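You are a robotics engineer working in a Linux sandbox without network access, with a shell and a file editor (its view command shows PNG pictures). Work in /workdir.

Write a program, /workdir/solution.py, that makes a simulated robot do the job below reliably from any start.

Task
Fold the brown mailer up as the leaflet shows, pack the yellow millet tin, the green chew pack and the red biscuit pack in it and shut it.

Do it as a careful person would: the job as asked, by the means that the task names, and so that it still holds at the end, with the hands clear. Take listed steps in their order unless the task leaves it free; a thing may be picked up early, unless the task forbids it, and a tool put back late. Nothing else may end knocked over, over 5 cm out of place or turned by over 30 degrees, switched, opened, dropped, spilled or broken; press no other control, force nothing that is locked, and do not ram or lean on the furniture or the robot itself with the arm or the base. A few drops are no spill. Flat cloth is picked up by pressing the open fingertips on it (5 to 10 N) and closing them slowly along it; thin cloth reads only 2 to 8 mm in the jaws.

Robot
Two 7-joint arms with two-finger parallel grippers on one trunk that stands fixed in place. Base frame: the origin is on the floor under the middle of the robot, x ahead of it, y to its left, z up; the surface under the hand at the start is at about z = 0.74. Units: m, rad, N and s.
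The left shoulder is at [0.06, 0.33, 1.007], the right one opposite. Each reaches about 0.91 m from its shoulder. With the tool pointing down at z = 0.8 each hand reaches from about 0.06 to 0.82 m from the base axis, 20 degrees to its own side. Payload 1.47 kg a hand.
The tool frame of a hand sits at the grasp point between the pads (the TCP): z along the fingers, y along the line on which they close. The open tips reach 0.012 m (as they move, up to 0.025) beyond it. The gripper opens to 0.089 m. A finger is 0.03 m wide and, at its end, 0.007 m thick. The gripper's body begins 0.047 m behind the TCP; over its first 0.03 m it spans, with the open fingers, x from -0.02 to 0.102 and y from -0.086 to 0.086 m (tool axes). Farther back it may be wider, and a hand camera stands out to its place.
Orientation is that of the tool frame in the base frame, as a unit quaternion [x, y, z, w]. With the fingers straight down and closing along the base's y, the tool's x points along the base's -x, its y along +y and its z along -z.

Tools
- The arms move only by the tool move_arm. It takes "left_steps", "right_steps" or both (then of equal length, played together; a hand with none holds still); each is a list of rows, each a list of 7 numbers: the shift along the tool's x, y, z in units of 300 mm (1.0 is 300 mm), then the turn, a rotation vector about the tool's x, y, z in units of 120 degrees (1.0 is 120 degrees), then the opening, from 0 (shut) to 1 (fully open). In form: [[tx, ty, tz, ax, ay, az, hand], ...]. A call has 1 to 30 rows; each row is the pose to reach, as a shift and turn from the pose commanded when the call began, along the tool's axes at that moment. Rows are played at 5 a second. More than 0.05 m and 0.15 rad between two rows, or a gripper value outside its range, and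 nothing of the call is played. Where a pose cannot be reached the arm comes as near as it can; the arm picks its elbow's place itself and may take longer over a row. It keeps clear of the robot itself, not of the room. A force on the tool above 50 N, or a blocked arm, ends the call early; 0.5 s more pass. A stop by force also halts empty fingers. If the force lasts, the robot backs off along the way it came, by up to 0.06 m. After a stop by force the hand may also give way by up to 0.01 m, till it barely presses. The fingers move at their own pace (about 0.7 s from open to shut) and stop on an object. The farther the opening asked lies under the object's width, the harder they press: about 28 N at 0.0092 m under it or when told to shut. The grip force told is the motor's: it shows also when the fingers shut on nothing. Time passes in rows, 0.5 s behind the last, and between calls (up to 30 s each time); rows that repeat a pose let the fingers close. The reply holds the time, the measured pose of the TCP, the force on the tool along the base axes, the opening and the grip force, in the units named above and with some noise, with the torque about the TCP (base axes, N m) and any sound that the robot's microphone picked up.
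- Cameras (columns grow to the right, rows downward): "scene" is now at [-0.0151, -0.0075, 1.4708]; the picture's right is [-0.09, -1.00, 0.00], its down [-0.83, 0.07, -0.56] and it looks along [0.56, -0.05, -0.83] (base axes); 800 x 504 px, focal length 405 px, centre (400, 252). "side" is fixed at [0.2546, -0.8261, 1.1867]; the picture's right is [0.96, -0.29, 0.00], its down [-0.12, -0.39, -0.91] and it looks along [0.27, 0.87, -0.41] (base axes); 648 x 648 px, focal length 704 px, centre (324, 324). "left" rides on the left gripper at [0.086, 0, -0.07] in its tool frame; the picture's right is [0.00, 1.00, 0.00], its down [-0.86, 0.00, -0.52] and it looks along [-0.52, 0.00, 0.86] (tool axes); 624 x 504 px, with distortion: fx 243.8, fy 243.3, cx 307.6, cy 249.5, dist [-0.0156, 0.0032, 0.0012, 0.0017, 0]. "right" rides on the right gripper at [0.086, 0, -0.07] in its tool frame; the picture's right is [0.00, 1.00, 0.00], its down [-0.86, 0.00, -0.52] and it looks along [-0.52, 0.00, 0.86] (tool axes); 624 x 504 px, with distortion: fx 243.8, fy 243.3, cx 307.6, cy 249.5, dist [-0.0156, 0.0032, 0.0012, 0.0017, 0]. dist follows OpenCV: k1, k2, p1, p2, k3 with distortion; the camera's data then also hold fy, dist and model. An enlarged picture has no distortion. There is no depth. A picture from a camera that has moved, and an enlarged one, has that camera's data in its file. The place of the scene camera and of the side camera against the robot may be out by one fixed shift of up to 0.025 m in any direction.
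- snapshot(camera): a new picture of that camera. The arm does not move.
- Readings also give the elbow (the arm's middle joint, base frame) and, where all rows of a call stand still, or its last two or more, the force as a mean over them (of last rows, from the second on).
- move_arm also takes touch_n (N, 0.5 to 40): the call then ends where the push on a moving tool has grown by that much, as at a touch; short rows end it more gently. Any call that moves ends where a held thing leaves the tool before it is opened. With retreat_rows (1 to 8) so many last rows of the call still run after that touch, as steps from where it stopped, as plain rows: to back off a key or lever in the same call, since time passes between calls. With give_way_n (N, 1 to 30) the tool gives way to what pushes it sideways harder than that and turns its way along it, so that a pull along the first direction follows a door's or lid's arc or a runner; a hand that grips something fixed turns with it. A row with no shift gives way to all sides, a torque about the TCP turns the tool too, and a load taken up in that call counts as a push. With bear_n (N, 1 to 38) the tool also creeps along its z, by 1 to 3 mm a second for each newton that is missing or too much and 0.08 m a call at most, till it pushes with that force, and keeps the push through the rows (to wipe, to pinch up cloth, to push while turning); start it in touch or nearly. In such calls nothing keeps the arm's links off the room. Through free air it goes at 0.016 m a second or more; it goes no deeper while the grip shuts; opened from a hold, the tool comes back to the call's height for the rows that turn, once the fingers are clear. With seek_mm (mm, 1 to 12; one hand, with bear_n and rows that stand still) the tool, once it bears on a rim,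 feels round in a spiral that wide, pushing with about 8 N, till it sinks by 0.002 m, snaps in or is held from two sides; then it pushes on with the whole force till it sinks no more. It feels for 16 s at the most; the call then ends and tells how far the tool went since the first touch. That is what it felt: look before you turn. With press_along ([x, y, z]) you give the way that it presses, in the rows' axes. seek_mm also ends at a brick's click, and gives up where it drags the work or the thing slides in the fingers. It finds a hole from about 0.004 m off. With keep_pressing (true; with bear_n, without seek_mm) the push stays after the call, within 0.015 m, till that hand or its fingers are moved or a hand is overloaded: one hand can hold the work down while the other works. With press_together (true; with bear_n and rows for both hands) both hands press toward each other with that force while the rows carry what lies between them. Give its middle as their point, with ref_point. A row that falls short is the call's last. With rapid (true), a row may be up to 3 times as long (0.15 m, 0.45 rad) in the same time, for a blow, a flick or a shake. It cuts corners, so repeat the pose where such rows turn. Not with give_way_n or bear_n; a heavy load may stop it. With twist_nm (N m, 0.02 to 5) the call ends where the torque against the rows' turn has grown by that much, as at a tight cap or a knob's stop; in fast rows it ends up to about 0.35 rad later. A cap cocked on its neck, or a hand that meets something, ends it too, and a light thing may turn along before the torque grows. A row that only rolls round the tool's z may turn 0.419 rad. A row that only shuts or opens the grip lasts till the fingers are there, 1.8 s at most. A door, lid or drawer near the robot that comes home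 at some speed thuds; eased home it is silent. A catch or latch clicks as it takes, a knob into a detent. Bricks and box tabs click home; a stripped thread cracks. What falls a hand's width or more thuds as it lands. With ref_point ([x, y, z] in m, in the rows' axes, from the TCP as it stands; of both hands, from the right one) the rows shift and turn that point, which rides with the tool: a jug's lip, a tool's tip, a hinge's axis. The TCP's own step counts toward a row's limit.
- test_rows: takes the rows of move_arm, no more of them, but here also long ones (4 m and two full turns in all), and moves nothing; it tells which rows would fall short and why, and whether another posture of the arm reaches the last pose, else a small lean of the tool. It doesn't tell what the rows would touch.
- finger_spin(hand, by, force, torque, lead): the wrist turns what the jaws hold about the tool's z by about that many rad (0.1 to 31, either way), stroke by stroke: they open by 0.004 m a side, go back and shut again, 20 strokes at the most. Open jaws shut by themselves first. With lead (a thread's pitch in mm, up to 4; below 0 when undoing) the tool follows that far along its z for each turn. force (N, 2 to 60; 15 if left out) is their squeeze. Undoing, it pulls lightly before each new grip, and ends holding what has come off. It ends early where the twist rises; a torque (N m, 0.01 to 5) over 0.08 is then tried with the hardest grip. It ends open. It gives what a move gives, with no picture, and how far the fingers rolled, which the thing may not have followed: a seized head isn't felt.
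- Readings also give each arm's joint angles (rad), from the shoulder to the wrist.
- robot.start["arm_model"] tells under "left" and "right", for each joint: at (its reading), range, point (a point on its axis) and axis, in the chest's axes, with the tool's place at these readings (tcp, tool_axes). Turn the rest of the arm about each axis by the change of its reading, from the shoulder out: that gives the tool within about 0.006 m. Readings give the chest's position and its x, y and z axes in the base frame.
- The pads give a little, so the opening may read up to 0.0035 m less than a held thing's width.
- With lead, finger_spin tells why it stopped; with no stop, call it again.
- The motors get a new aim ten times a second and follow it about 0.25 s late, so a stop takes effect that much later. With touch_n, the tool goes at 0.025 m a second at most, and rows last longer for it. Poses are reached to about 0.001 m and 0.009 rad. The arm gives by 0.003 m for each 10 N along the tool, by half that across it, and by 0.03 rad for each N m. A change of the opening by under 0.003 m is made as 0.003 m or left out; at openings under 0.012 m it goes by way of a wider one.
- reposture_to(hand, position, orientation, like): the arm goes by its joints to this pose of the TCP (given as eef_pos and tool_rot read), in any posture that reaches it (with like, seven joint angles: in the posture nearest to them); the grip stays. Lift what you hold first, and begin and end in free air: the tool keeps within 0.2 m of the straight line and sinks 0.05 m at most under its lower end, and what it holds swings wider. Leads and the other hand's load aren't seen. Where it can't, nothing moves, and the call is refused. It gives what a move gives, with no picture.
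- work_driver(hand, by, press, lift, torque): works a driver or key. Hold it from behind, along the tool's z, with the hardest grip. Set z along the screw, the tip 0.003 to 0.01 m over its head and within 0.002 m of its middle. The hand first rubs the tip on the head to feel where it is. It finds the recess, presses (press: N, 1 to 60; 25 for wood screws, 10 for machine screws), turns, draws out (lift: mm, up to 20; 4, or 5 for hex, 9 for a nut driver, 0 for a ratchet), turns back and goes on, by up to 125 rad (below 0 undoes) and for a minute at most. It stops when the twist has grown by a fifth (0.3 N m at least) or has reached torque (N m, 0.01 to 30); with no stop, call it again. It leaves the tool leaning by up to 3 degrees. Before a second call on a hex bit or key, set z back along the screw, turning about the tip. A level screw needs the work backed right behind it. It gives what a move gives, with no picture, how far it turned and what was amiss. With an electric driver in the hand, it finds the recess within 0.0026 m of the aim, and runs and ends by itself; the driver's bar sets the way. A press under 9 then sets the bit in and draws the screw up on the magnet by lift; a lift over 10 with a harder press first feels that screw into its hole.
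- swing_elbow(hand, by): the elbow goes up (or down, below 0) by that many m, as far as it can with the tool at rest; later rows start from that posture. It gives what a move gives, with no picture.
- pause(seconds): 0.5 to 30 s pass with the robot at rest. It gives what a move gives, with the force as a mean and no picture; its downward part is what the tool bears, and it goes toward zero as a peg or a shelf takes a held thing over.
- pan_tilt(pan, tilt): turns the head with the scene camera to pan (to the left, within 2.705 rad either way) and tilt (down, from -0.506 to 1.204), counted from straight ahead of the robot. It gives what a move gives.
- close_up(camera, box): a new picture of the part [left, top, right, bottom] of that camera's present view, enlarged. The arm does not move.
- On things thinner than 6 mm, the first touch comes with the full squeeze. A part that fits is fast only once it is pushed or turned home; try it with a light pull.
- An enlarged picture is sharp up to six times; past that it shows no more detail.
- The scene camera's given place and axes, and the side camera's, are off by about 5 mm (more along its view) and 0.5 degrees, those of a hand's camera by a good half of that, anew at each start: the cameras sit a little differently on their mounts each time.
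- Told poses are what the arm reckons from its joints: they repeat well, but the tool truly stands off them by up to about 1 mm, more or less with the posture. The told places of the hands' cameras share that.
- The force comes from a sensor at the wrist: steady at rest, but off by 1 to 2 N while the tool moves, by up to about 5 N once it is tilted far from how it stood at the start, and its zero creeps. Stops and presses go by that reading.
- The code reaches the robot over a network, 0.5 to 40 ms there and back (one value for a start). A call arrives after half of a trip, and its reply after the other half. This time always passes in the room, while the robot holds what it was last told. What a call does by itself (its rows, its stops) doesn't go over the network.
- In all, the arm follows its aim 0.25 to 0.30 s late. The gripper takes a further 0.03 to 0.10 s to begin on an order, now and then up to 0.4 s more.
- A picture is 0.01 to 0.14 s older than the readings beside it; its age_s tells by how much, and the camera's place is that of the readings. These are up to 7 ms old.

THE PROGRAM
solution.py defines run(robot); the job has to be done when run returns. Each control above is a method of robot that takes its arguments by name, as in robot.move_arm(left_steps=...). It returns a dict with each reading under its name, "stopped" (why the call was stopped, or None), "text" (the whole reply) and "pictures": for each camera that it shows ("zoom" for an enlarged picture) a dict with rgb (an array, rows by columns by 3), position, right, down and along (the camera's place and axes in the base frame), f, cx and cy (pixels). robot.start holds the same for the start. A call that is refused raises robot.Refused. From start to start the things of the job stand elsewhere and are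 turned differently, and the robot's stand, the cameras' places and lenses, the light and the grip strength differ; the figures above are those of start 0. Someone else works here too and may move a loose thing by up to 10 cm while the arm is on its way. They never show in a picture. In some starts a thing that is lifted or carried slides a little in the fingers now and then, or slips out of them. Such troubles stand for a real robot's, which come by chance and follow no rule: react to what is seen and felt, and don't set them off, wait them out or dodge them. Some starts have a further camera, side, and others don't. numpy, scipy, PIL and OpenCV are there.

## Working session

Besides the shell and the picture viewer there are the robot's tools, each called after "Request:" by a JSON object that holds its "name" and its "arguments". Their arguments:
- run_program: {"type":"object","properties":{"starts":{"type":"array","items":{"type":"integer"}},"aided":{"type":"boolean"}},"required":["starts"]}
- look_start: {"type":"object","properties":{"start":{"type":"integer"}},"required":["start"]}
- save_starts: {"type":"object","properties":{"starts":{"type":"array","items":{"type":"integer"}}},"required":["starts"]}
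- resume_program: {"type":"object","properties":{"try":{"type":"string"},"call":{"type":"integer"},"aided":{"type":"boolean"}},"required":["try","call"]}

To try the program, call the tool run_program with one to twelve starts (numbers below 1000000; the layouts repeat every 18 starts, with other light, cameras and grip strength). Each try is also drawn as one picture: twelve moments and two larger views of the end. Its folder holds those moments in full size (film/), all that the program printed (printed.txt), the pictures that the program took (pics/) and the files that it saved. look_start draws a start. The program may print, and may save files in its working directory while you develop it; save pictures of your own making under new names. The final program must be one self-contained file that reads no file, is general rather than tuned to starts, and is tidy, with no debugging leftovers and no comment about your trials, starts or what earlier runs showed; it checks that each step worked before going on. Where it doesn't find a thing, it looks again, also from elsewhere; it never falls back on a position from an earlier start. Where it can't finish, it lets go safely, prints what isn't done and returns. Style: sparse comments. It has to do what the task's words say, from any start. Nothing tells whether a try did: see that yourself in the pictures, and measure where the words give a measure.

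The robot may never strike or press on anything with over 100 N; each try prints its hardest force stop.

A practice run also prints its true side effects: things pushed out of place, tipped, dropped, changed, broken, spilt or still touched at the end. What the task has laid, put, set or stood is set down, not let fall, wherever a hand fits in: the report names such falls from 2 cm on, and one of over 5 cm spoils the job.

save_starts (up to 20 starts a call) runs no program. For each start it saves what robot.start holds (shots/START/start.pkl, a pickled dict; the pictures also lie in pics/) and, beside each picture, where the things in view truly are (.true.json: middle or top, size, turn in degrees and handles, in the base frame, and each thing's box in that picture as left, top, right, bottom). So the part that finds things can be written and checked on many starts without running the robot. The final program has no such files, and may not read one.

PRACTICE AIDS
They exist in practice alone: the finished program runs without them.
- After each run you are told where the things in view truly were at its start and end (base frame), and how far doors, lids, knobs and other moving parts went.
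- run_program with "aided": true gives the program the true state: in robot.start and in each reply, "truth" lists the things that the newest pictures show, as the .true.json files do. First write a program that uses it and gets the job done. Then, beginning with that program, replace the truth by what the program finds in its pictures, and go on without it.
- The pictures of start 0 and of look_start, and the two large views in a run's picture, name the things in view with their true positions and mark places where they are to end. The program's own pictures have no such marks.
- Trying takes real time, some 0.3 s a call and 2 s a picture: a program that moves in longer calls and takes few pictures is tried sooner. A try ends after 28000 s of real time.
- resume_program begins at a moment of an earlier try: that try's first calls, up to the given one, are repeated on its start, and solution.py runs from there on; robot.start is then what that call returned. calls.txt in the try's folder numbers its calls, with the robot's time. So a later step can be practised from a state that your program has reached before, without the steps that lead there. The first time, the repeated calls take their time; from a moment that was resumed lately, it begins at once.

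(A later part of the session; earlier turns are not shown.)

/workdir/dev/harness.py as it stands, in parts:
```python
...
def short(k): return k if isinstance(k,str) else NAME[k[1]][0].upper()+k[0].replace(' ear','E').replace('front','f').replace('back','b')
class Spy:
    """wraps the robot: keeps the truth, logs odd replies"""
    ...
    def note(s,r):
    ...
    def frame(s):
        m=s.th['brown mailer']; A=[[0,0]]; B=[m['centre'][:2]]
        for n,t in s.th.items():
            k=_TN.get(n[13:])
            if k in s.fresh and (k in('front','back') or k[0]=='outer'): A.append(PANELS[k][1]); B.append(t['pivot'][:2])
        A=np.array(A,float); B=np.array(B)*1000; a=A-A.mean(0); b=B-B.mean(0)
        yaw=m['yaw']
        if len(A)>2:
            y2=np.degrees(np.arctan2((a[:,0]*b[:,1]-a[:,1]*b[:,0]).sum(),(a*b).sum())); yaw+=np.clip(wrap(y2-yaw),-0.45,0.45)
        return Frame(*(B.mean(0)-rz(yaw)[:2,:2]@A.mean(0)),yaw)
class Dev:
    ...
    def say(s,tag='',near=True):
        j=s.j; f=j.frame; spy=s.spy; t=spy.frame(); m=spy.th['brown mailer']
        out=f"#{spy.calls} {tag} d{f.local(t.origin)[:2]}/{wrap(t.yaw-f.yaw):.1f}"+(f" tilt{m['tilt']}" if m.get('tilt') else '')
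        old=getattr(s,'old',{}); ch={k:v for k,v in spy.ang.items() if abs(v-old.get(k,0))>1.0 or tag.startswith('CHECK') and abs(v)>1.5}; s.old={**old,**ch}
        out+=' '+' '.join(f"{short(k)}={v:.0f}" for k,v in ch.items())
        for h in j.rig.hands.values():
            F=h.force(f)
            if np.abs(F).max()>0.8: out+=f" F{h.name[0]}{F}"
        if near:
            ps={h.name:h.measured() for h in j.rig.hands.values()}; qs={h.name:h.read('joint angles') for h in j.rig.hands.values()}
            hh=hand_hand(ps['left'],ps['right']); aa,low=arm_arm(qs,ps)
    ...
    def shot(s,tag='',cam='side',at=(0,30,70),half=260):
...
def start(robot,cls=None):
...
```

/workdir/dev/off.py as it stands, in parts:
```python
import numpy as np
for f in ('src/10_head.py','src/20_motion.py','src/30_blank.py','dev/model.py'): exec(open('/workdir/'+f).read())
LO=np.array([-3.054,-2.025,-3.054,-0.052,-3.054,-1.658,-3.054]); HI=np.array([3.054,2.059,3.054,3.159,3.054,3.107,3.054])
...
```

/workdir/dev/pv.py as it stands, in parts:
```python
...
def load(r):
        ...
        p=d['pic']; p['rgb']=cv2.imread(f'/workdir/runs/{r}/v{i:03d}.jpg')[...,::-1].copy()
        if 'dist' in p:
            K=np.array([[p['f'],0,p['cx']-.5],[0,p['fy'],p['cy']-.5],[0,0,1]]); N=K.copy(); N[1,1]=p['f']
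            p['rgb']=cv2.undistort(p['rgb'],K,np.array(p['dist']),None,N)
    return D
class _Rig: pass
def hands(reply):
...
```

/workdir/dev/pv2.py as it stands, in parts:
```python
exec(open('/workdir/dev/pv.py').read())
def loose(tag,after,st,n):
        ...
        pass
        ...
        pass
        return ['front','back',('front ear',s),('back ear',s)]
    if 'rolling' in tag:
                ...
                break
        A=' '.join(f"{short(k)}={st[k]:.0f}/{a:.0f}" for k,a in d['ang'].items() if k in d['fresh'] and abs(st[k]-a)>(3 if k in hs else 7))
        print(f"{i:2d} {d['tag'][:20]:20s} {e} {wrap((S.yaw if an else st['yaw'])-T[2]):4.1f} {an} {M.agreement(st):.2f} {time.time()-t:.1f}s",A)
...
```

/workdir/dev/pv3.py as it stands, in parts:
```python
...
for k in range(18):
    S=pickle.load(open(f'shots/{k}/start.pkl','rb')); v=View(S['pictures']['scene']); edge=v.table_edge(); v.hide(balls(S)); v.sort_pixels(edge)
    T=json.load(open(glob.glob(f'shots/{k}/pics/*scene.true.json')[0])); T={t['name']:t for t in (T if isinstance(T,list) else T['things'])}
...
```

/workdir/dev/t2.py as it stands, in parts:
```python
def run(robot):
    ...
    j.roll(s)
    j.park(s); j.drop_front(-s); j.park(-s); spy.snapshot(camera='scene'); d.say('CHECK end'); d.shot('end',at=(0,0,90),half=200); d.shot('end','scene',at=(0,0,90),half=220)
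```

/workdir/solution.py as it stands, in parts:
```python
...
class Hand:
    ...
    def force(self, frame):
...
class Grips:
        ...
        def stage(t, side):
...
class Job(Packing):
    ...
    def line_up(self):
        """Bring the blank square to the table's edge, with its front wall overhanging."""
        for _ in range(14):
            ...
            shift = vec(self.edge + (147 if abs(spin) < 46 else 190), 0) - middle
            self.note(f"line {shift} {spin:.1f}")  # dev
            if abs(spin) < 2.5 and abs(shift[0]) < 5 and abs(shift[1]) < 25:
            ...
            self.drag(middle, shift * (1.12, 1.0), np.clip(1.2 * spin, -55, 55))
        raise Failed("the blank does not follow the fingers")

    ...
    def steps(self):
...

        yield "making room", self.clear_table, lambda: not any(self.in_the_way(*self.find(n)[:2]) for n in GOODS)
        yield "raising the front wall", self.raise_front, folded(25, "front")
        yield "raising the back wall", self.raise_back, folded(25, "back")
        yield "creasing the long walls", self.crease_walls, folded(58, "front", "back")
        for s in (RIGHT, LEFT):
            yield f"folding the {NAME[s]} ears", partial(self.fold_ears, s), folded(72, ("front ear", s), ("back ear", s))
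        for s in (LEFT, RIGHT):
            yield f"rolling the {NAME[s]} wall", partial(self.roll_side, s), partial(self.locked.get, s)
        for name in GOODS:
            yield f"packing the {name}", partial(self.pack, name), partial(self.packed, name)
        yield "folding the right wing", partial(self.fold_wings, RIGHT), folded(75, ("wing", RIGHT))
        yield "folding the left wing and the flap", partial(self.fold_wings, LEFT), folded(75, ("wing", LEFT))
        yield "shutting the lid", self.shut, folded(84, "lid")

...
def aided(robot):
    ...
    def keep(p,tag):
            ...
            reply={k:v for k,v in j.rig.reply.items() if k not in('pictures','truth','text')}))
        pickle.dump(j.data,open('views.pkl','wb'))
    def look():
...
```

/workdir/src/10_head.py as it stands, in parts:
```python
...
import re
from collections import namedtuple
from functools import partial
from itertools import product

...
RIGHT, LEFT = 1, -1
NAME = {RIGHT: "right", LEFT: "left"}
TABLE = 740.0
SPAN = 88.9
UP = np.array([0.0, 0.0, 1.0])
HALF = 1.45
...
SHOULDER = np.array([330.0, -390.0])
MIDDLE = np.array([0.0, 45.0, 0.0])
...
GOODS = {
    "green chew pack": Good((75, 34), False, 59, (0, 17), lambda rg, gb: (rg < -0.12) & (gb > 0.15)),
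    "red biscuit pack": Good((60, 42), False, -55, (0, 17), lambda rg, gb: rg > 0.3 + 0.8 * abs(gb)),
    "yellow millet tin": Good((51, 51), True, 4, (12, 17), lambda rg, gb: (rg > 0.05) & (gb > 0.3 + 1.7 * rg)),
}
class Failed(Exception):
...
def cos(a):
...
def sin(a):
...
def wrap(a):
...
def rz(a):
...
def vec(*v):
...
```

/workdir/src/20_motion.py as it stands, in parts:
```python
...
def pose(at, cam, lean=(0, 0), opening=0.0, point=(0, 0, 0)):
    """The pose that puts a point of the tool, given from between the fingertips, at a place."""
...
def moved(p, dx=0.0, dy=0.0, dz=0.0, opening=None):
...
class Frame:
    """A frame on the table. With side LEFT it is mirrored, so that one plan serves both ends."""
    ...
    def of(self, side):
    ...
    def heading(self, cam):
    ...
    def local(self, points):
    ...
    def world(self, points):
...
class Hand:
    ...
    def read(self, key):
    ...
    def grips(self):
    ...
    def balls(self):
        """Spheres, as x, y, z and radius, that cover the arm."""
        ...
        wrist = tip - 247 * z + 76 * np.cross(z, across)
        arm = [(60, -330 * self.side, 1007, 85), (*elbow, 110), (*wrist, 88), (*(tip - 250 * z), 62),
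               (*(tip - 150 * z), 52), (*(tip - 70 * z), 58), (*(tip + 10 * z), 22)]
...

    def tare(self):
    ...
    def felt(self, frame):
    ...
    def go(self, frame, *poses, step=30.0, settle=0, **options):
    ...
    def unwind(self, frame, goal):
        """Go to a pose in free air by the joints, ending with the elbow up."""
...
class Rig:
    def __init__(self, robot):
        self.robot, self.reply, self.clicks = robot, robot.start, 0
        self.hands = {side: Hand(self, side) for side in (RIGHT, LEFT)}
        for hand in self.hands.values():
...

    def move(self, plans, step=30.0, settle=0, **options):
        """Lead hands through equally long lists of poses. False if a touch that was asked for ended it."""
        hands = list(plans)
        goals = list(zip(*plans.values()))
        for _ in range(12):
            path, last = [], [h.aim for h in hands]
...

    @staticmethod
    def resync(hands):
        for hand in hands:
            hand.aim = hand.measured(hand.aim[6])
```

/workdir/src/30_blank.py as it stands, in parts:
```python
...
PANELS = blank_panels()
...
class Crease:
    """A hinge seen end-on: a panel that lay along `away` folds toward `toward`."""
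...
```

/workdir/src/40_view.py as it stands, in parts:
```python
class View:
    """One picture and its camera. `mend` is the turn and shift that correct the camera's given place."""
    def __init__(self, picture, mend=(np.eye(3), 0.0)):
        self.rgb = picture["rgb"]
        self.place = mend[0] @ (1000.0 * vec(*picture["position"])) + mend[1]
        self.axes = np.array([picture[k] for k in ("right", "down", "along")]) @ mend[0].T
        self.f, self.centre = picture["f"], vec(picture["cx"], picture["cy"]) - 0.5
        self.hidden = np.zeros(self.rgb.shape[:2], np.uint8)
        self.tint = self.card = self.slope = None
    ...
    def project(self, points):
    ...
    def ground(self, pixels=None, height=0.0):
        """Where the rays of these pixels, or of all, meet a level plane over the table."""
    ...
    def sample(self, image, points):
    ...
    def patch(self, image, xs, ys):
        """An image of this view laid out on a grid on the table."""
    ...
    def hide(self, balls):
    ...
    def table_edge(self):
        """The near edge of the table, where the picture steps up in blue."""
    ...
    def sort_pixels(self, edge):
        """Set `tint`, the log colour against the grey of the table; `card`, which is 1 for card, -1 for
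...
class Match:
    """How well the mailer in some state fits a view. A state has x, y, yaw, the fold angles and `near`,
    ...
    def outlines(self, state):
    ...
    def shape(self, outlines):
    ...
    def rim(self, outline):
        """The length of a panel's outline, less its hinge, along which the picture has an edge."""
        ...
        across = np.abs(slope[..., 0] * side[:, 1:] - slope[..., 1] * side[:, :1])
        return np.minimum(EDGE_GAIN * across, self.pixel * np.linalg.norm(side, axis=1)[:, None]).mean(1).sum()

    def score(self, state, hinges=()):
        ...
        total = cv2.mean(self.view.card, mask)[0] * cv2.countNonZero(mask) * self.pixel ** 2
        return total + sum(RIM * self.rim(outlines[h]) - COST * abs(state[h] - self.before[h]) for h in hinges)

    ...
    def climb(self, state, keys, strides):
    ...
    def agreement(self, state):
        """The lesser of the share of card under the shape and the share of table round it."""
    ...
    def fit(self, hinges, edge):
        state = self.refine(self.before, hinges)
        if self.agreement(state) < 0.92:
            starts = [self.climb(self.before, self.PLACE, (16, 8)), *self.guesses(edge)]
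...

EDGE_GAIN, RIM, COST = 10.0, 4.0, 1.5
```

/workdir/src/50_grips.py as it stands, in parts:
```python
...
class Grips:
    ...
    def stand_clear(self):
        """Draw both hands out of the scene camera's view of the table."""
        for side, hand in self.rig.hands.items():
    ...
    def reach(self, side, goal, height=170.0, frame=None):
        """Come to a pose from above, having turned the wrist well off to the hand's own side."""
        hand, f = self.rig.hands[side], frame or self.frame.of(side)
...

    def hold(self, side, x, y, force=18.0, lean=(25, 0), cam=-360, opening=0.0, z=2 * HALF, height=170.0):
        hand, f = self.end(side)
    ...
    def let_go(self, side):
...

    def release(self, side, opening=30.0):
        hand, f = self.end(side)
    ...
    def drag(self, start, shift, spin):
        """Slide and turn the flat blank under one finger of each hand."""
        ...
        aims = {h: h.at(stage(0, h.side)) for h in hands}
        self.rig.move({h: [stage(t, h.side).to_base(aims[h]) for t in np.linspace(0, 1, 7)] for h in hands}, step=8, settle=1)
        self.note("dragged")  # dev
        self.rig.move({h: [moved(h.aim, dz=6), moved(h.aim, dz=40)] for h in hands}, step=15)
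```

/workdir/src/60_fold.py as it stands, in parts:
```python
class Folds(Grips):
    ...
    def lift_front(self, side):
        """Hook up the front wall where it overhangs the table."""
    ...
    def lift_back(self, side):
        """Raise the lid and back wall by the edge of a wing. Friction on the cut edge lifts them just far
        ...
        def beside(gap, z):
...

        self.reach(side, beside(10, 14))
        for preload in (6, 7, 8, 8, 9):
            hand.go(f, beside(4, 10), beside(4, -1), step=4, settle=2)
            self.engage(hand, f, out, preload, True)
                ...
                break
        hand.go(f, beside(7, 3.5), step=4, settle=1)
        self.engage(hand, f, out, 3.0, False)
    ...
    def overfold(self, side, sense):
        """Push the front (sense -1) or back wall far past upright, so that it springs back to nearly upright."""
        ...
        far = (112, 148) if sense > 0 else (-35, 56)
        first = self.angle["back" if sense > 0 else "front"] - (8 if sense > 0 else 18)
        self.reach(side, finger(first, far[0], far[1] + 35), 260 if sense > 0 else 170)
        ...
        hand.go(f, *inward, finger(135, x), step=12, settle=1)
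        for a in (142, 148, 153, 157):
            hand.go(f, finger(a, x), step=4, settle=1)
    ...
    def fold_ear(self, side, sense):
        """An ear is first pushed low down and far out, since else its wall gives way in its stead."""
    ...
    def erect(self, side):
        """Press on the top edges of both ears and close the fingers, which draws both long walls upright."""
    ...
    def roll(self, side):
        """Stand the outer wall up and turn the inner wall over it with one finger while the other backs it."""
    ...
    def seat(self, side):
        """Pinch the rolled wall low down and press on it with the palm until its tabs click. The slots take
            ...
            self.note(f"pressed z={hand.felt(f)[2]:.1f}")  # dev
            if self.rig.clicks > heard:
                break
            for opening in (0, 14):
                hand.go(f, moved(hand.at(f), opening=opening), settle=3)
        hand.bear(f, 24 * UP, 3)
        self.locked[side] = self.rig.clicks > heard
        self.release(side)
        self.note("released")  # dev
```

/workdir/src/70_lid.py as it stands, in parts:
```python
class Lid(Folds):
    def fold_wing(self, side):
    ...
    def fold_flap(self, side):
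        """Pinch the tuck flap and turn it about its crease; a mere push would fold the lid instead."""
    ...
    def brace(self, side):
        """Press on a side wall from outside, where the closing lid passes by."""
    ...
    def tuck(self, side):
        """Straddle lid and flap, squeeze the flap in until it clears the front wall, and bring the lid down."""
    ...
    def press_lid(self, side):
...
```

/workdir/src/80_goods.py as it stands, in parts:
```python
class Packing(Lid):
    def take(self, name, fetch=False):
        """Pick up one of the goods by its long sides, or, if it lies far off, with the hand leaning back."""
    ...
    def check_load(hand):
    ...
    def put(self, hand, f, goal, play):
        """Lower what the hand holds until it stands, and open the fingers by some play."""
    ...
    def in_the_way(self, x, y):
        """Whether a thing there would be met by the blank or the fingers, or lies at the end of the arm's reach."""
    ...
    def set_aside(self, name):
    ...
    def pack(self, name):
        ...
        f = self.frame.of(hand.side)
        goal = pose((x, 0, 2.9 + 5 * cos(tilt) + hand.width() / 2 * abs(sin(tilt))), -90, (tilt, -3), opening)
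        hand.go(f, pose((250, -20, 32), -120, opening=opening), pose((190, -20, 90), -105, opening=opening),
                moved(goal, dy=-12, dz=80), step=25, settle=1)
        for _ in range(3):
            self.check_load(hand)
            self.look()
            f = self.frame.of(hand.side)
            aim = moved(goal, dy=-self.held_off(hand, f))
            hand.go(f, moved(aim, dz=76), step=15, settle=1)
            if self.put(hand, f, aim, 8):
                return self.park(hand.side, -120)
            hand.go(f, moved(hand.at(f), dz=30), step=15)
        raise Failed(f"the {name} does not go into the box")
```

View /tmp/a.png

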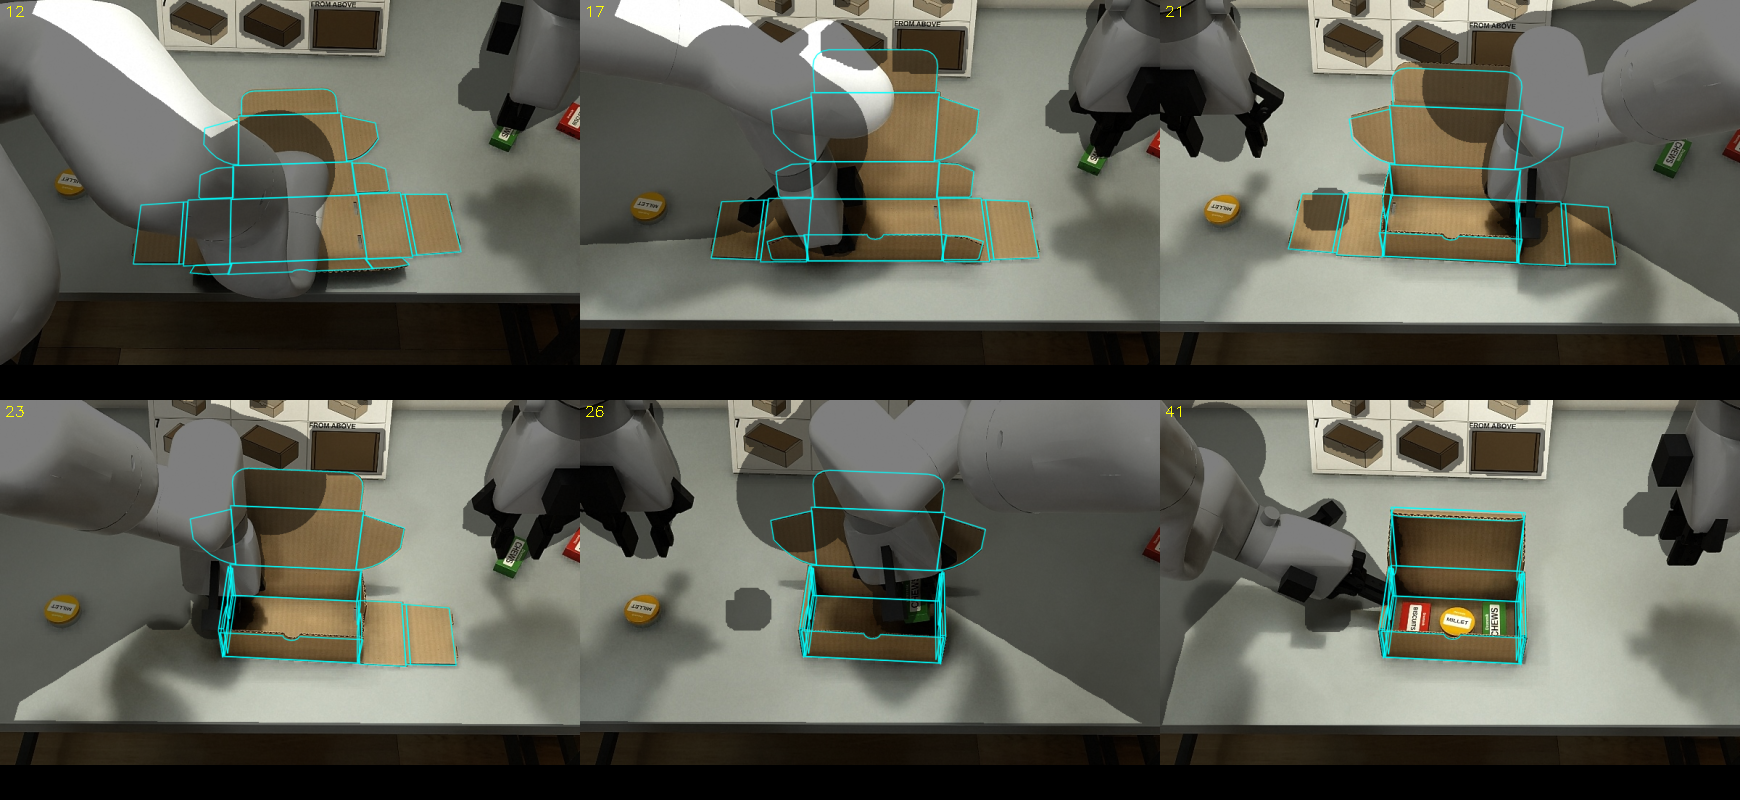

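```bash
cd /workdir && python3 - <<'E'
p='src/20_motion.py'; s=open(p).read()
s=s.replace("(*wrist, 88), (*(tip - 250 * z), 62),","(*wrist, 88), (*(tip - 305 * z), 58),")
s=s.replace('''        self.robot, self.reply, self.clicks = robot, robot.start, 0
''','''        self.robot, self.reply, self.clicks, self.busy = robot, robot.start, 0, RIGHT
''')
s=s.replace('''        hands = list(plans)
        goals''','''        hands = list(plans)
        self.busy = hands[0].side
        goals''')
open(p,'w').write(s)

p='src/40_view.py'; s=open(p).read()
s=s.replace('''        self.rgb = picture["rgb"]
''','''        self.rgb, self.f, self.centre = picture["rgb"], picture["f"], vec(picture["cx"], picture["cy"]) - 0.5
        if "dist" in picture:
            lens, plain = ([[self.f, 0, self.centre[0]], [0, fy, self.centre[1]], [0, 0, 1]] for fy in (picture["fy"], self.f))
            self.rgb = cv2.undistort(self.rgb, vec(*lens), vec(*picture["dist"]), None, vec(*plain))
''').replace('''        self.f, self.centre = picture["f"], vec(picture["cx"], picture["cy"]) - 0.5
        self.hidden''','''        self.hidden''')
s=s.replace("\n\nEDGE_GAIN, RIM, COST = 10.0, 4.0, 1.5\n","").replace("EDGE_GAIN * across","10.0 * across").replace("RIM * self.rim(outlines[h]) - COST * abs","4.0 * self.rim(outlines[h]) - 1.5 * abs")
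s=s.replace("if self.agreement(state) < 0.92:","if self.agreement(state) < 0.88:")
open(p,'w').write(s)
p='dev/pv.py'; s=open(p).read()
a=s.index("        if 'dist' in p"); b=s.index("    return D")
open(p,'w').write(s[:a]+s[b:])
E
cat > src/45_sight.py <<'E'


class Moves:
    """Ways through the free air. All are planned for the right hand and mirrored for the left."""

    PARK = (250, 0, 230)
    CLEAR = (430, -110, 290)

    def __init__(self, rig):
        self.rig = rig
        self.state = {**dict.fromkeys(PANELS, 0.0), "x": 500.0, "y": 0.0, "yaw": -90.0}

    @property
    def frame(self):
        return Match.frame(self.state)

    @frame.setter
    def frame(self, frame):
        self.state.update(x=frame.origin[0], y=frame.origin[1], yaw=frame.yaw)

    def end(self, side):
        return self.rig.hands[side], self.frame.of(side)

    def home(self, side):
        return self.rig.hands[side], Frame(450, 0, side=side)

    def park(self, side, cam=None):
        hand, home = self.home(side)
        p = hand.at(home)
        aside = pose(self.PARK, np.clip(p[3], -360, -120 if np.hypot(*p[4:6]) > 5 else -90), opening=p[6])
        goal = pose(self.PARK, aside[3] if cam is None else cam, opening=p[6])
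        if np.abs(p - goal).max() > 2:
            hand.go(home, moved(p, dz=max(0, 170 - p[2])), aside, step=45)
            hand.unwind(home, goal)

    def stand_clear(self):
        """Draw both hands out of the scene camera's view of the table."""
        for side in NAME:
            hand, home = self.home(side)
            if np.abs(hand.at(home)[:3] - self.CLEAR).max() > 2:
                self.park(side, -200)
                hand.go(home, pose(self.CLEAR, -200, opening=hand.aim[6]), step=45)

    def reach(self, side, goal, height=170.0, frame=None):
        """Come to a pose from above, having turned the wrist well off to the hand's own side."""
        hand, f = self.rig.hands[side], frame or self.frame.of(side)
        if abs(goal[3] - hand.at(f)[3]) > 45:
            self.park(side, goal[3])
        p = hand.at(f)
        hand.go(f, moved(p, dz=max(0, height - p[2])), moved(goal, dz=max(0, height - goal[2])), goal, settle=2)
        hand.tare()


class Sight(Moves):
    """Finds the mailer and the goods. The scene camera is corrected by a hand camera and by the grips."""

    def __init__(self, rig):
        super().__init__(rig)
        self.mend = np.eye(3), np.zeros(3)
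        self.edge = self.backdrop = self.clutter = None
        self.fixed, self.goods = {}, {}

    def snapshot(self, camera):
        return self.rig.robot.snapshot(camera=camera)["pictures"][camera]

    def scene(self, at):
        """The scene camera's view, enlarged round a place."""
        middle, half = self.backdrop.project(at), vec(324, 270) * self.backdrop.f / self.backdrop.depth(at)
        size = self.backdrop.hidden.shape[::-1]
        middle = np.clip(middle, 0, size)
        box = np.clip([middle - half, middle + half], 0, size).astype(int).ravel().tolist()
        view = View(self.rig.robot.close_up(camera="scene", box=box)["pictures"]["zoom"], self.mend)
        for hand in self.rig.hands.values():
            view.hide(hand.balls())
        if self.clutter is not None:
            view.hidden |= self.backdrop.sample(self.clutter, view.ground()) > 0.5
        view.sort_pixels(self.edge)
        return view

    def hand_view(self, hand):
        view = View(self.snapshot(hand.name))
        view.sort_pixels(self.edge + 20)
        return view

    def from_above(self, x, y, headings):
        side = RIGHT if y < 0 else LEFT
        hand, f = self.rig.hands[side], Frame(min(x, 580), y, side=side)
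        self.park(side, headings[0])
        views = []
        for cam in headings:
            hand.go(f, pose(rz(cam) @ vec(30, 0, 260), cam, opening=SPAN), step=45, settle=3)
            views.append(self.hand_view(hand))
        self.stand_clear()
        return views

    def views(self, at):
        """A place, and then the whole table from ever more sides."""
        yield self.scene(at)
        self.stand_clear()
        places = [vec(self.edge + 240, y, TABLE) for y in (-330, 330, 0)]
        for place in places:
            yield self.scene(place)
        for place in places:
            yield from self.from_above(*place[:2], (-270, -150))

    def correct(self, seen, true, nearer=0.0):
        spin = rz(true.yaw - seen.yaw)
        self.mend = spin @ self.mend[0], spin @ (self.mend[1] + nearer - seen.origin) + true.origin
        self.frame = true

    def set_backdrop(self, picture):
        self.backdrop = View(picture, self.mend)
        self.edge = self.backdrop.table_edge()
        self.backdrop.sort_pixels(self.edge)

    def survey(self):
        """Find the flat blank. Two views of it by a hand camera, half a turn apart so that their errors
        cancel, tell how far off the scene camera is."""
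        def sharp(view):
            match = Match(view, self.state)
            state = match.climb(match.fit((), self.edge), (*Match.PLACE, "near"), (4, 2, 1, 0.5, 0.25))
            return state, state.pop("near", 0.0) * match.ray, match.agreement(state)

        self.stand_clear()
        for pan in (0.0, 0.0, 0.3, -0.3, 0.0):
            self.rig.robot.pan_tilt(pan=pan, tilt=0.95)
            self.set_backdrop(self.snapshot("scene"))
            self.state = Match(self.backdrop, self.state).fit((), self.edge)
            middle = self.frame.world(MIDDLE)
            self.state, nearer, fit = sharp(self.scene(middle))
            if fit < 0.85:
                continue
            close = [sharp(view) for view in self.from_above(*middle[:2], (-150, -330))]
            picture = self.snapshot("scene")
            after = sharp(self.scene(middle))[0]
            self.note(f"survey {fit:.2f} {[round(c[2], 2) for c in close]} {nearer} {[c[1] for c in close]}")  # dev
            if min(c[2] for c in close) > 0.8 and max(abs(after[k] - self.state[k]) for k in Match.PLACE) < 2:
                self.correct(self.frame, Frame(*(np.mean([c[0][k] for c in close]) for k in Match.PLACE)), nearer)
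                self.set_backdrop(picture)
                match = Match(self.backdrop, self.state)
                blank = cv2.dilate(match.shape(match.outlines(self.state)), np.ones((9, 9)))
                self.clutter = cv2.dilate(np.float32(self.backdrop.card > blank), np.ones((5, 5)))
                return
        raise Failed("the flat mailer is not to be seen")

    def look(self, *hinges, still=False):
        """Find the mailer anew, and the angles of these hinges. With `still` the hands stay where they are."""
        self.state.update(self.fixed)
        hinges = [hinge for hinge in hinges if hinge not in self.fixed]
        at = self.frame.world((0, 50, 50))
        for view in [self.scene(at)] if still else self.views(at):
            match = Match(view, self.state)
            state = match.fit(hinges, self.edge)
            self.saw(match, state, hinges)  # dev
            if match.agreement(state) > 0.75:
                self.state = state
                return
        raise Failed("the mailer is not to be seen")

    def confirm(self, *hinges, pinned=None):
        """Look again once a hand holds the mailer. A grip sets its turn, and its place along the pinned
        axis, more truly than the camera can tell."""
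        planned = self.frame
        self.look(*hinges, still=True)
        off = planned.local(self.frame.origin)
        if np.abs(off).max() > 14 or abs(wrap(self.frame.yaw - planned.yaw)) > 6:
            raise Failed("the mailer has moved")
        if pinned is not None and abs(off[pinned]) < 6:
            off[pinned] = 0.0
            self.correct(self.frame, Frame(*planned.world(off)[:2], planned.yaw))

    def find(self, name, hand=None):
        at = vec(*self.goods.get(name, (self.edge + 240, 0))[:2], TABLE)
        for view in chain([self.hand_view(hand)] if hand else [], self.views(at)):
            found = view.spot(GOODS[name], self.edge)
            self.found(name, found, view)  # dev
            if found:
                self.goods[name] = found
                return found
        raise Failed(f"the {name} is not to be seen")

    def held_off(self, hand, f):
        """How far along y the thing in an upright hand sits from the middle of the fingers."""
        tip = hand.felt(f)
        view = self.hand_view(hand)
        found = view.spot(GOODS[hand.load], self.edge, tip[2] - 5)
        self.found(hand.load, found, view)  # dev
        off = f.local(vec(*found[:2], 0))[1] - tip[1] if found else 0.0
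        return off if 6 < abs(off) < 45 else 0.0

    def bare(self, x, y):
        around = np.arange(-55, 56, 5)
        warmth = self.backdrop.tint[..., 0] - self.backdrop.tint[..., 2]
        return np.abs(self.backdrop.patch(warmth, x + around, y + around)).max() < 0.3
E
sed -i 's/^from itertools import product/from itertools import chain, product/' src/10_head.py
python3 - <<'E'
p='/workdir/src/50_grips.py'; s=open(p).read()
s='''

class Grips(Sight):
    """Ways to hold the mailer."""

'''+s[s.index('    def hold('):]
a=s.index('    @staticmethod\n    def on_front'); b=s.index('    def release')
s=s[:a]+'''    @staticmethod
    def on_front(angle, cam):
        return pose(Crease((42, -56.3, HALF), (0, -1, 0)).at(angle, 34), cam, ((angle - 90) / 3, angle - 90))

    def pinch(self, side, above, astride, closed):
        """Come down over a wall and shut the fingers on it."""
        hand, f = self.end(side)
        self.reach(side, above)
        if not hand.go(f, astride, step=5, touch_n=6):
            raise Failed("a finger came down on the card")
        hand.go(f, moved(closed, opening=12), closed, step=4, settle=3)
        self.note(f"pinch w={hand.width():.1f}")  # dev
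        if not 1.5 < hand.width() < 12:
            raise Failed("the fingers missed the wall")

    def grip_front(self, side, cam):
        """Take the front wall between the fingers, which stands it upright."""
        out = 33 * cos(np.clip(self.state["front"], 45, 90))
        above = pose((42, -56.3 - out, 80), cam, opening=40 + out)
        self.pinch(side, above, moved(above, dz=-44), self.on_front(90, cam))
        self.state["front"] = 90.0

    def pinch_end(self, side):
        """Take both ears at one end, or the finished side wall, between the fingers."""
        above = pose((96, 0, 80), -90, opening=44)
        self.pinch(side, above, moved(above, dz=-50), pose((95, 0, 30), -90))
        self.state.update({("front ear", side): 90.0, ("back ear", side): 90.0})

'''+s[b:]
s=s.replace("np.linspace(0, 1, 7)] for h in hands}, step=8, settle=1)","np.linspace(0, 1, 7)] for h in hands}, step=12, settle=1)")
s=s.replace("""        self.note("dragged")  # dev
""","""        self.note("dragged")  # dev
        self.frame = Frame(*(start + 0.8 * shift - rz(self.frame.yaw + 0.7 * spin)[:2] @ MIDDLE), self.frame.yaw + 0.7 * spin)
""")
open(p,'w').write(s)

p='/workdir/src/60_fold.py'; s=open(p).read()
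s=s.replace('self.angle["back" if sense > 0 else "front"]','self.state["back" if sense > 0 else "front"]')
s=s.replace("for a in (142, 148, 153, 157):","for a in (142, 148, 153, 157)[:4 if sense > 0 else 3]:")
s=s.replace("self.reach(side, beside(10, 14))","self.reach(side, beside(12, 14))").replace("hand.go(f, beside(4, 10), beside(4, -1), step=4, settle=2)","hand.go(f, beside(6.5, 10), beside(6.5, -1), step=4, settle=2)")
s=s.replace("hand.go(f, beside(7, 3.5), step=4, settle=1)","hand.go(f, beside(8, 3.5), step=4, settle=1)")
s=s.replace('''        self.locked[side] = self.rig.clicks > heard
''','''        if self.rig.clicks > heard:
            self.fixed.update({(part, side): 90.0 for part in ("outer", "top", "inner", "front ear", "back ear")})
''')
open(p,'w').write(s)

p='/workdir/src/80_goods.py'; s=open(p).read()
a=s.index('    def take('); b=s.index('    @staticmethod')
s=s[:a]+'''    def take(self, name):
        """Pick up one of the goods by its long sides, or, if it lies far off, with the hand leaning back."""
        self.find(name)
        for _ in range(6):
            x, y, yaw = self.goods[name]
            side = RIGHT if y < 0 else LEFT
            hand, home = self.home(side)
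            if self.rig.hands[-side].aim[2] < TABLE + 200:
                self.park(-side)
            spot = home.local(vec(x, y, TABLE + 5))
            arm = spot[:2] - SHOULDER
            length, width = GOODS[name].size
            back = np.degrees(np.arctan2(-arm[1], -arm[0]))
            cam = back if GOODS[name].round else home.heading(yaw - home.yaw)
            far = np.linalg.norm(arm) > 680
            if far and abs(cos(cam - back)) < 0.7:
                cam, width = cam + 90, length
            cam = -150 - (-150 - cam) % 180
            lean = 25 * np.sign(cos(cam - back)) * vec(cos(cam), sin(cam)) if far else (0, 0)
            grasp = pose(spot + 4 * far * UP, cam, lean, min(width + 36, SPAN))
            self.reach(side, moved(grasp, dz=65), 90, home)
            aim, again = hand.aim, self.find(name, hand)
            if hand.aim is not aim or np.hypot(again[0] - x, again[1] - y) > 15 or abs(sin(again[2] - yaw)) > 0.2:
                continue
            grasp[:2] = home.local(vec(*again[:2], 0))[:2]
            if hand.go(home, moved(grasp, dz=22), step=20) and hand.go(home, grasp, step=5, touch_n=6):
                hand.go(home, moved(grasp, opening=width + 6), moved(grasp, opening=width - 4), settle=4)
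                self.note(f"took {name} w={hand.width():.1f} grip={hand.read('finger_force')}")  # dev
                if hand.grips() and hand.width() < width + 4:
                    hand.load = name
                    hand.go(home, moved(hand.at(home), dz=26), step=10, settle=1)
                    self.check_load(hand)
                    return hand, home
            hand.go(home, moved(hand.at(home), opening=grasp[6]), moved(grasp, dz=65), step=15)
        raise Failed(f"could not take the {name}")

'''+s[b:]
a=s.index("        goal = pose((x, 0, 2.9")
s=s[:a]+'''        goal = pose((x, 0, 2.9 + 5 * cos(tilt) + hand.width() / 2 * abs(sin(tilt))), -90, (tilt, -3), opening)
        above = pose((x, -12, 88), -90, opening=opening)
        hand.go(f, pose((250, -20, 32), -120, opening=opening), pose((190, -20, 88), -105, opening=opening), step=25)
        for _ in range(3):
            hand.go(f, above, step=25, settle=1)
            self.check_load(hand)
            self.look(still=True)
            aim = moved(goal, dy=-self.held_off(hand, f))
            f = self.frame.of(hand.side)
            hand.go(f, moved(aim, dz=76), step=15, settle=1)
            if self.put(hand, f, aim, 8):
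                self.goods[name] = (*f.world(goal[:3])[:2], f.yaw)
                return self.park(hand.side, -120)
            hand.go(f, moved(aim, dz=76), step=15)
        raise Failed(f"the {name} does not go into the box")

    def packed(self, name):
        x, y, _ = self.frame.local(vec(*self.find(name)[:2], 0))
        return abs(x) < 78 and abs(y) < 42

    def put_back(self, hand):
        """Set what a hand still holds down where it came from."""
        name, home = hand.load, self.home(hand.side)[1]
        p = hand.at(home)
        goal = pose(home.local(vec(*self.goods[name][:2], TABLE + 5)), np.clip(p[3], -300, -150), opening=p[6])
        if np.linalg.norm((p - goal)[:2]) > 30:
            height = 88 if p[0] < 190 else p[2]
            hand.go(home, moved(p, dz=height - p[2]), moved(goal, dz=height - 5), moved(goal, dz=26), step=20)
        else:
            goal = moved(p, dz=5 - p[2])
        self.put(hand, home, goal, 24)
'''
open(p,'w').write(s)
E
cat > src/90_job.py <<'E'


Step = namedtuple("Step", "name act hinges done")


class Job(Packing):
    def clear_table(self):
        for _ in range(6):
            strays = [name for name in GOODS if self.in_the_way(*self.find(name)[:2])]
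            if not strays:
                return
            self.set_aside(max(strays, key=lambda name: abs(self.goods[name][1])))

    def line_up(self):
        """Bring the blank square to the table's edge, with its front wall overhanging."""
        for _ in range(16):
            spin, middle = wrap(-90 - self.frame.yaw), self.frame.world(MIDDLE)[:2]
            depth = min(self.edge + 147, 520) if abs(spin) < 46 else self.edge + 190
            shift = vec(depth, -np.interp(self.edge, (300, 400), (0, 40))) - middle
            self.note(f"line {shift} {spin:.1f}")  # dev
            if abs(spin) < 2.5 and abs(shift[0]) < 5 and abs(shift[1]) < 15:
                return
            if middle[0] > self.edge + 215 and abs(spin) > 30:
                spin = 0
            self.drag(middle, shift * (1.12, 1.0), np.clip(1.2 * spin, -55, 55))
            self.look()
        raise Failed("the blank does not follow the fingers")

    def raise_front(self):
        self.line_up()
        self.park(RIGHT, -270)
        self.hold(LEFT, 0, 8, 20, (25, 10))
        self.confirm()
        self.lift_front(RIGHT)
        self.park(RIGHT, -379)
        self.let_go(LEFT)

    def raise_back(self):
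        self.hold(LEFT, 0, 0, 18, (20, -25), height=0)
        self.confirm()
        self.lift_back(RIGHT)
        self.park(RIGHT)
        self.let_go(LEFT)

    def crease_walls(self):
        self.hold(LEFT, 185, 0, 20, opening=88)
        for wall, sense in (("back", 1), ("front", -1)):
            self.confirm("back", "front")
            if self.state[wall] < 68:
                self.overfold(RIGHT, sense)
                self.park(RIGHT, -360 if sense > 0 else -270)
        self.let_go(LEFT)
        self.park(LEFT, -180)

    def fold_ears(self, side):
        hand, f = self.end(-side)
        self.grip_front(-side, -180)
        self.frame = Frame(min(500, self.edge + 240), 0)
        hand.go(self.frame.of(-side), hand.at(f), step=10, settle=1)
        self.confirm("back", pinned=1)
        for ear, sense in (("back ear", 1), ("front ear", -1)):
            if self.state[ear, side] < 76:
                self.fold_ear(side, sense)
        self.park(side, -180 if side == RIGHT else -360)
        if side == LEFT:
            hand.go(self.frame.of(-side), self.on_front(62, -180), step=8, settle=1)
        self.release(-side)
        self.park(-side, -270 if side == RIGHT else -90)

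    def roll_side(self, side):
        if side == LEFT:
            self.erect(side)
        self.pinch_end(-side)
        if side == LEFT:
            self.let_go(side)
        self.park(side, -270)
        self.confirm("back", "front", pinned=0)
        self.roll(side)
        self.seat(side)
        self.park(side, -90 if side == LEFT else -270)
        self.release(-side)
        self.park(-side, -270)
        if self.locked(LEFT) and self.locked(RIGHT):
            self.fixed.update(front=89.5, back=89.5)

    def locked(self, side):
        return ("inner", side) in self.fixed

    def fold_wings(self, side):
        self.grip_front(-side, -360)
        self.confirm(pinned=1)
        if self.state["wing", side] < 78:
            self.fold_wing(side)
        if side == LEFT and self.state["flap"] < 30:
            self.fold_flap(side)
        self.park(side, -360 if side == RIGHT else -270)
        self.release(-side)
        self.park(-side, -270 if side == RIGHT else -360)

    def shut(self):
        self.brace(LEFT)
        self.confirm()
        self.tuck(RIGHT)
        self.let_go(LEFT)
        self.park(LEFT)
        self.press_lid(RIGHT)
        self.park(RIGHT)
        self.state.update(lid=90.0, flap=90.0)

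    def steps(self):
        def fold(name, act, least, *watched):
            return Step(name, act, (*watched, *least), lambda: all(self.state[k] > a for k, a in least.items()))

        yield Step("making room", self.clear_table, (), lambda: not any(self.in_the_way(*g[:2]) for g in self.goods.values()))
        yield fold("raising the front wall", self.raise_front, {"front": 25})
        yield fold("raising the back wall", self.raise_back, {"back": 25})
        yield fold("creasing the long walls", self.crease_walls, {"back": 55, "front": 55})
        for s in (RIGHT, LEFT):
            ears = {("back ear", s): 72, ("front ear", s): 72}
            yield fold(f"folding the {NAME[s]} ears", partial(self.fold_ears, s), ears, "back", "front")
        for s in (LEFT, RIGHT):
            hinges = "back", "front", ("outer", s), ("top", s), ("inner", s)
            yield Step(f"rolling the {NAME[s]} wall", partial(self.roll_side, s), hinges, partial(self.locked, s))
        for name in GOODS:
            yield Step(f"packing the {name}", partial(self.pack, name), (), partial(self.packed, name))
        yield fold("folding the right wing", partial(self.fold_wings, RIGHT), {("wing", RIGHT): 75})
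        yield fold("folding the left wing and the flap", partial(self.fold_wings, LEFT), {"flap": 25, ("wing", LEFT): 75})
        yield fold("shutting the lid", self.shut, {"lid": 82, "flap": 75})

    def back_off(self):
        """Let go of everything, the working hand first, and draw both hands away."""
        for side in 2 * [self.rig.busy, -self.rig.busy]:
            hand = self.rig.hands[side]
            with suppress(Failed, self.rig.robot.Refused):
                if hand.load and hand.grips():
                    self.put_back(hand)
                hand.load = None
                if hand.aim[2] < TABLE + 200:
                    pinching = hand.grips() and hand.width() > 1.5
                    self.release(side, min(hand.width() + 20, SPAN) if pinching else hand.aim[6])
                self.park(side)

    def attempt(self, step, before):
        """Do a step and look whether it worked."""
        try:
            step.act()
            self.look(*step.hinges)
        except (Failed, self.rig.robot.Refused) as trouble:
            print(f"{step.name}: {trouble}")
            self.failed()  # dev
            self.back_off()
            self.look(*dict.fromkeys(step.hinges + before.hinges))
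        return step.done()

    def work(self):
        steps, at, tries = list(self.steps()), 0, Counter()
        try:
            self.survey()
            at = self.first  # dev
            while at < len(steps):
                step, before = steps[at], steps[max(at - 1, 0)]
                tries[at] += 1
                if tries[at] > 5:
                    raise Failed(f"{step.name} does not work")
                self.begin(step)  # dev
                if self.attempt(step, before):
                    at += 1
                elif at > 1 and not before.done():
                    at -= 1
        except (Failed, self.rig.robot.Refused) as trouble:
            self.back_off()
            print(f"Stopped, as {trouble}. Not done: {', '.join(step.name for step in steps[at:])}.")
        else:
            print("The mailer is folded, packed and shut.")


def run(robot):
    Job(Rig(robot)).work()
E
sed -i 's/^from collections import namedtuple/from collections import Counter, namedtuple\nfrom contextlib import suppress/' src/10_head.py; grep -n "self.angle\|self.locked\[" src/*.py
```

```text
(no output)
```

```bash
cd /workdir && cat > dev/h2.py <<'E'

import builtins, json
_log=open('log.txt','w'); RESUME=None
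def print(*a,show=False):
    builtins.print(*a,file=_log,flush=True)
    s=str(a[0]) if a else ''
    if show or not s.startswith(('#','  >>','   ')): builtins.print(*a)
class DevJob(Job):
    first=0; n=0; stage='survey'; t0=0
    def note(s,tag=''):
        if s.aided: s.dev.say(tag)
        else: print(f"#{s.spy.calls} {tag} "+' '.join(f"F{h.name[0]}{h.force(s.frame)}" for h in s.rig.hands.values()))
    def keep(s,view,tag,**k):
        cv2.imwrite(f'v{s.n:03d}.jpg',view.rgb[...,::-1],[cv2.IMWRITE_JPEG_QUALITY,96])
        s.data.append(dict(tag=tag,pic=dict(position=view.place/1000,right=view.axes[0],down=view.axes[1],along=view.axes[2],f=view.f,cx=view.centre[0]+.5,cy=view.centre[1]+.5),
            hidden=cv2.imencode('.png',view.hidden)[1],edge=s.edge,call=s.spy.calls,th=dict(s.spy.th),ang=dict(s.spy.ang),**k)); s.n+=1
        pickle.dump(s.data,open('views.pkl','wb'))
    def saw(s,m,st,hinges):
        out=f"look v{s.n} {m.agreement(st):.2f} at {st['x']:.0f},{st['y']:.0f},{st['yaw']:.0f}"; bad=m.agreement(st)<0.85; T=None
        if s.aided:
            t=s.spy.frame(); e=t.local(Match.frame(st).origin)[:2]; dy=wrap(st['yaw']-t.yaw); T=(*t.origin[:2],t.yaw)
            A=[(k,a) for k,a in s.spy.ang.items() if k in s.spy.fresh and abs(st[k]-a)>(6 if k in hinges else 12)]
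            out+=f" err{e}/{dy:.1f} "+' '.join(f"{short(k)}={st[k]:.0f}/{a:.0f}" for k,a in A); bad|=bool(A) or np.abs(e).max()>3.5 or abs(dy)>1.6
        print(f"#{s.spy.calls} {out} | "+' '.join(f"{short(k)}={st[k]:.0f}" for k in hinges),show=bad)
        s.keep(m.view,s.stage,before=dict(m.before),state=dict(st),hinges=hinges,frame=T)
    def found(s,name,f,view):
        out=f"#{s.spy.calls} find v{s.n} {name} {None if f is None else vec(*f)}"; bad=False
        if s.aided and f is not None:
            t=s.spy.th[name]; e=vec(*f[:2])-1000*np.array(t['centre'][:2]); out+=f" err{e}"; bad=np.abs(e).max()>20
        print(out,show=bad); s.keep(view,'find '+name,found=f)
    def failed(s):
        s.note('CHECK failed'); s.dev.shot('fail '+s.stage[:14],'scene')
        if 'side' in s.spy.start.get('pictures',{}): s.dev.shot('fail','side')
    def begin(s,step):
        s.note('CHECK'); s.stage=step.name; i=[t.name for t in s.steps()].index(step.name)
        builtins.print(f"{i}@{s.spy.calls}",end=' ')
        print('#BEGIN',i,s.spy.calls,step.name,repr(dict(first=i,edge=float(s.edge),mend=(s.mend[0].tolist(),s.mend[1].tolist()),state={k:round(float(v),2) for k,v in s.state.items()},fixed=s.fixed,goods={k:[round(float(a),1) for a in g] for k,g in s.goods.items()})))
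    def survey(s):
        if not RESUME: return super().survey()
        for k,v in RESUME.items(): setattr(s,k,v)
        s.mend=tuple(np.array(a) for a in s.mend); s.set_backdrop(s.snapshot('scene')); s.edge=RESUME['edge']
        m=Match(s.backdrop,s.state); blank=cv2.dilate(m.shape(m.outlines(s.state)),np.ones((9,9)))
        s.clutter=cv2.dilate(np.float32(s.backdrop.card>blank),np.ones((5,5)))
def make(robot,cls=None):
    spy=Spy(robot); spy.last=robot.start; j=(cls or DevJob)(Rig(spy)); j.spy=spy; j.aided='truth' in robot.start; j.dev=Dev(j); j.data=[]
    if j.aided and 'brown mailer' not in spy.th: spy.snapshot(camera='scene')
    return j
def run(robot):
    j=make(robot); j.work(); j.note('CHECK end')
    if j.aided:
        f=j.spy.frame(); print('END',j.spy.calls,' '.join(f"{short(k)}={v:.0f}" for k,v in j.spy.ang.items() if abs(v-90)>3),[f.local(1000*np.array(j.spy.th[n]['centre'])) for n in GOODS])
E
cat > dev/res.py <<'E'
# res.py RUN STEP [nth]: writes dev/r.py so that a resumed run starts at that step; prints the call
import sys
L=[l for l in open(f'/workdir/runs/{sys.argv[1]}/log.txt') if l.startswith(f'#BEGIN {sys.argv[2]} ')][int(sys.argv[3]) if len(sys.argv)>3 else 0]
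open('/workdir/dev/r.py','w').write('RESUME='+L[L.index('{'):]); print(L[:L.index('{')])
E
cat > mk.sh <<'E'
#!/bin/bash
# no args: the final program; "dev [files]": with the logging harness
cd /workdir
if [ -n "$1" ]; then shift; cat src/*.py dev/model.py dev/harness.py dev/h2.py "$@" > solution.py; else cat src/*.py | grep -v '# dev$' > solution.py; fi
python3 -m py_compile solution.py && wc -l solution.py
E
./mk.sh && python3 -m pyflakes solution.py; ./mk.sh dev
```

```text
1317 solution.py
1564 solution.py
python3.13: No module named pyflakes
```

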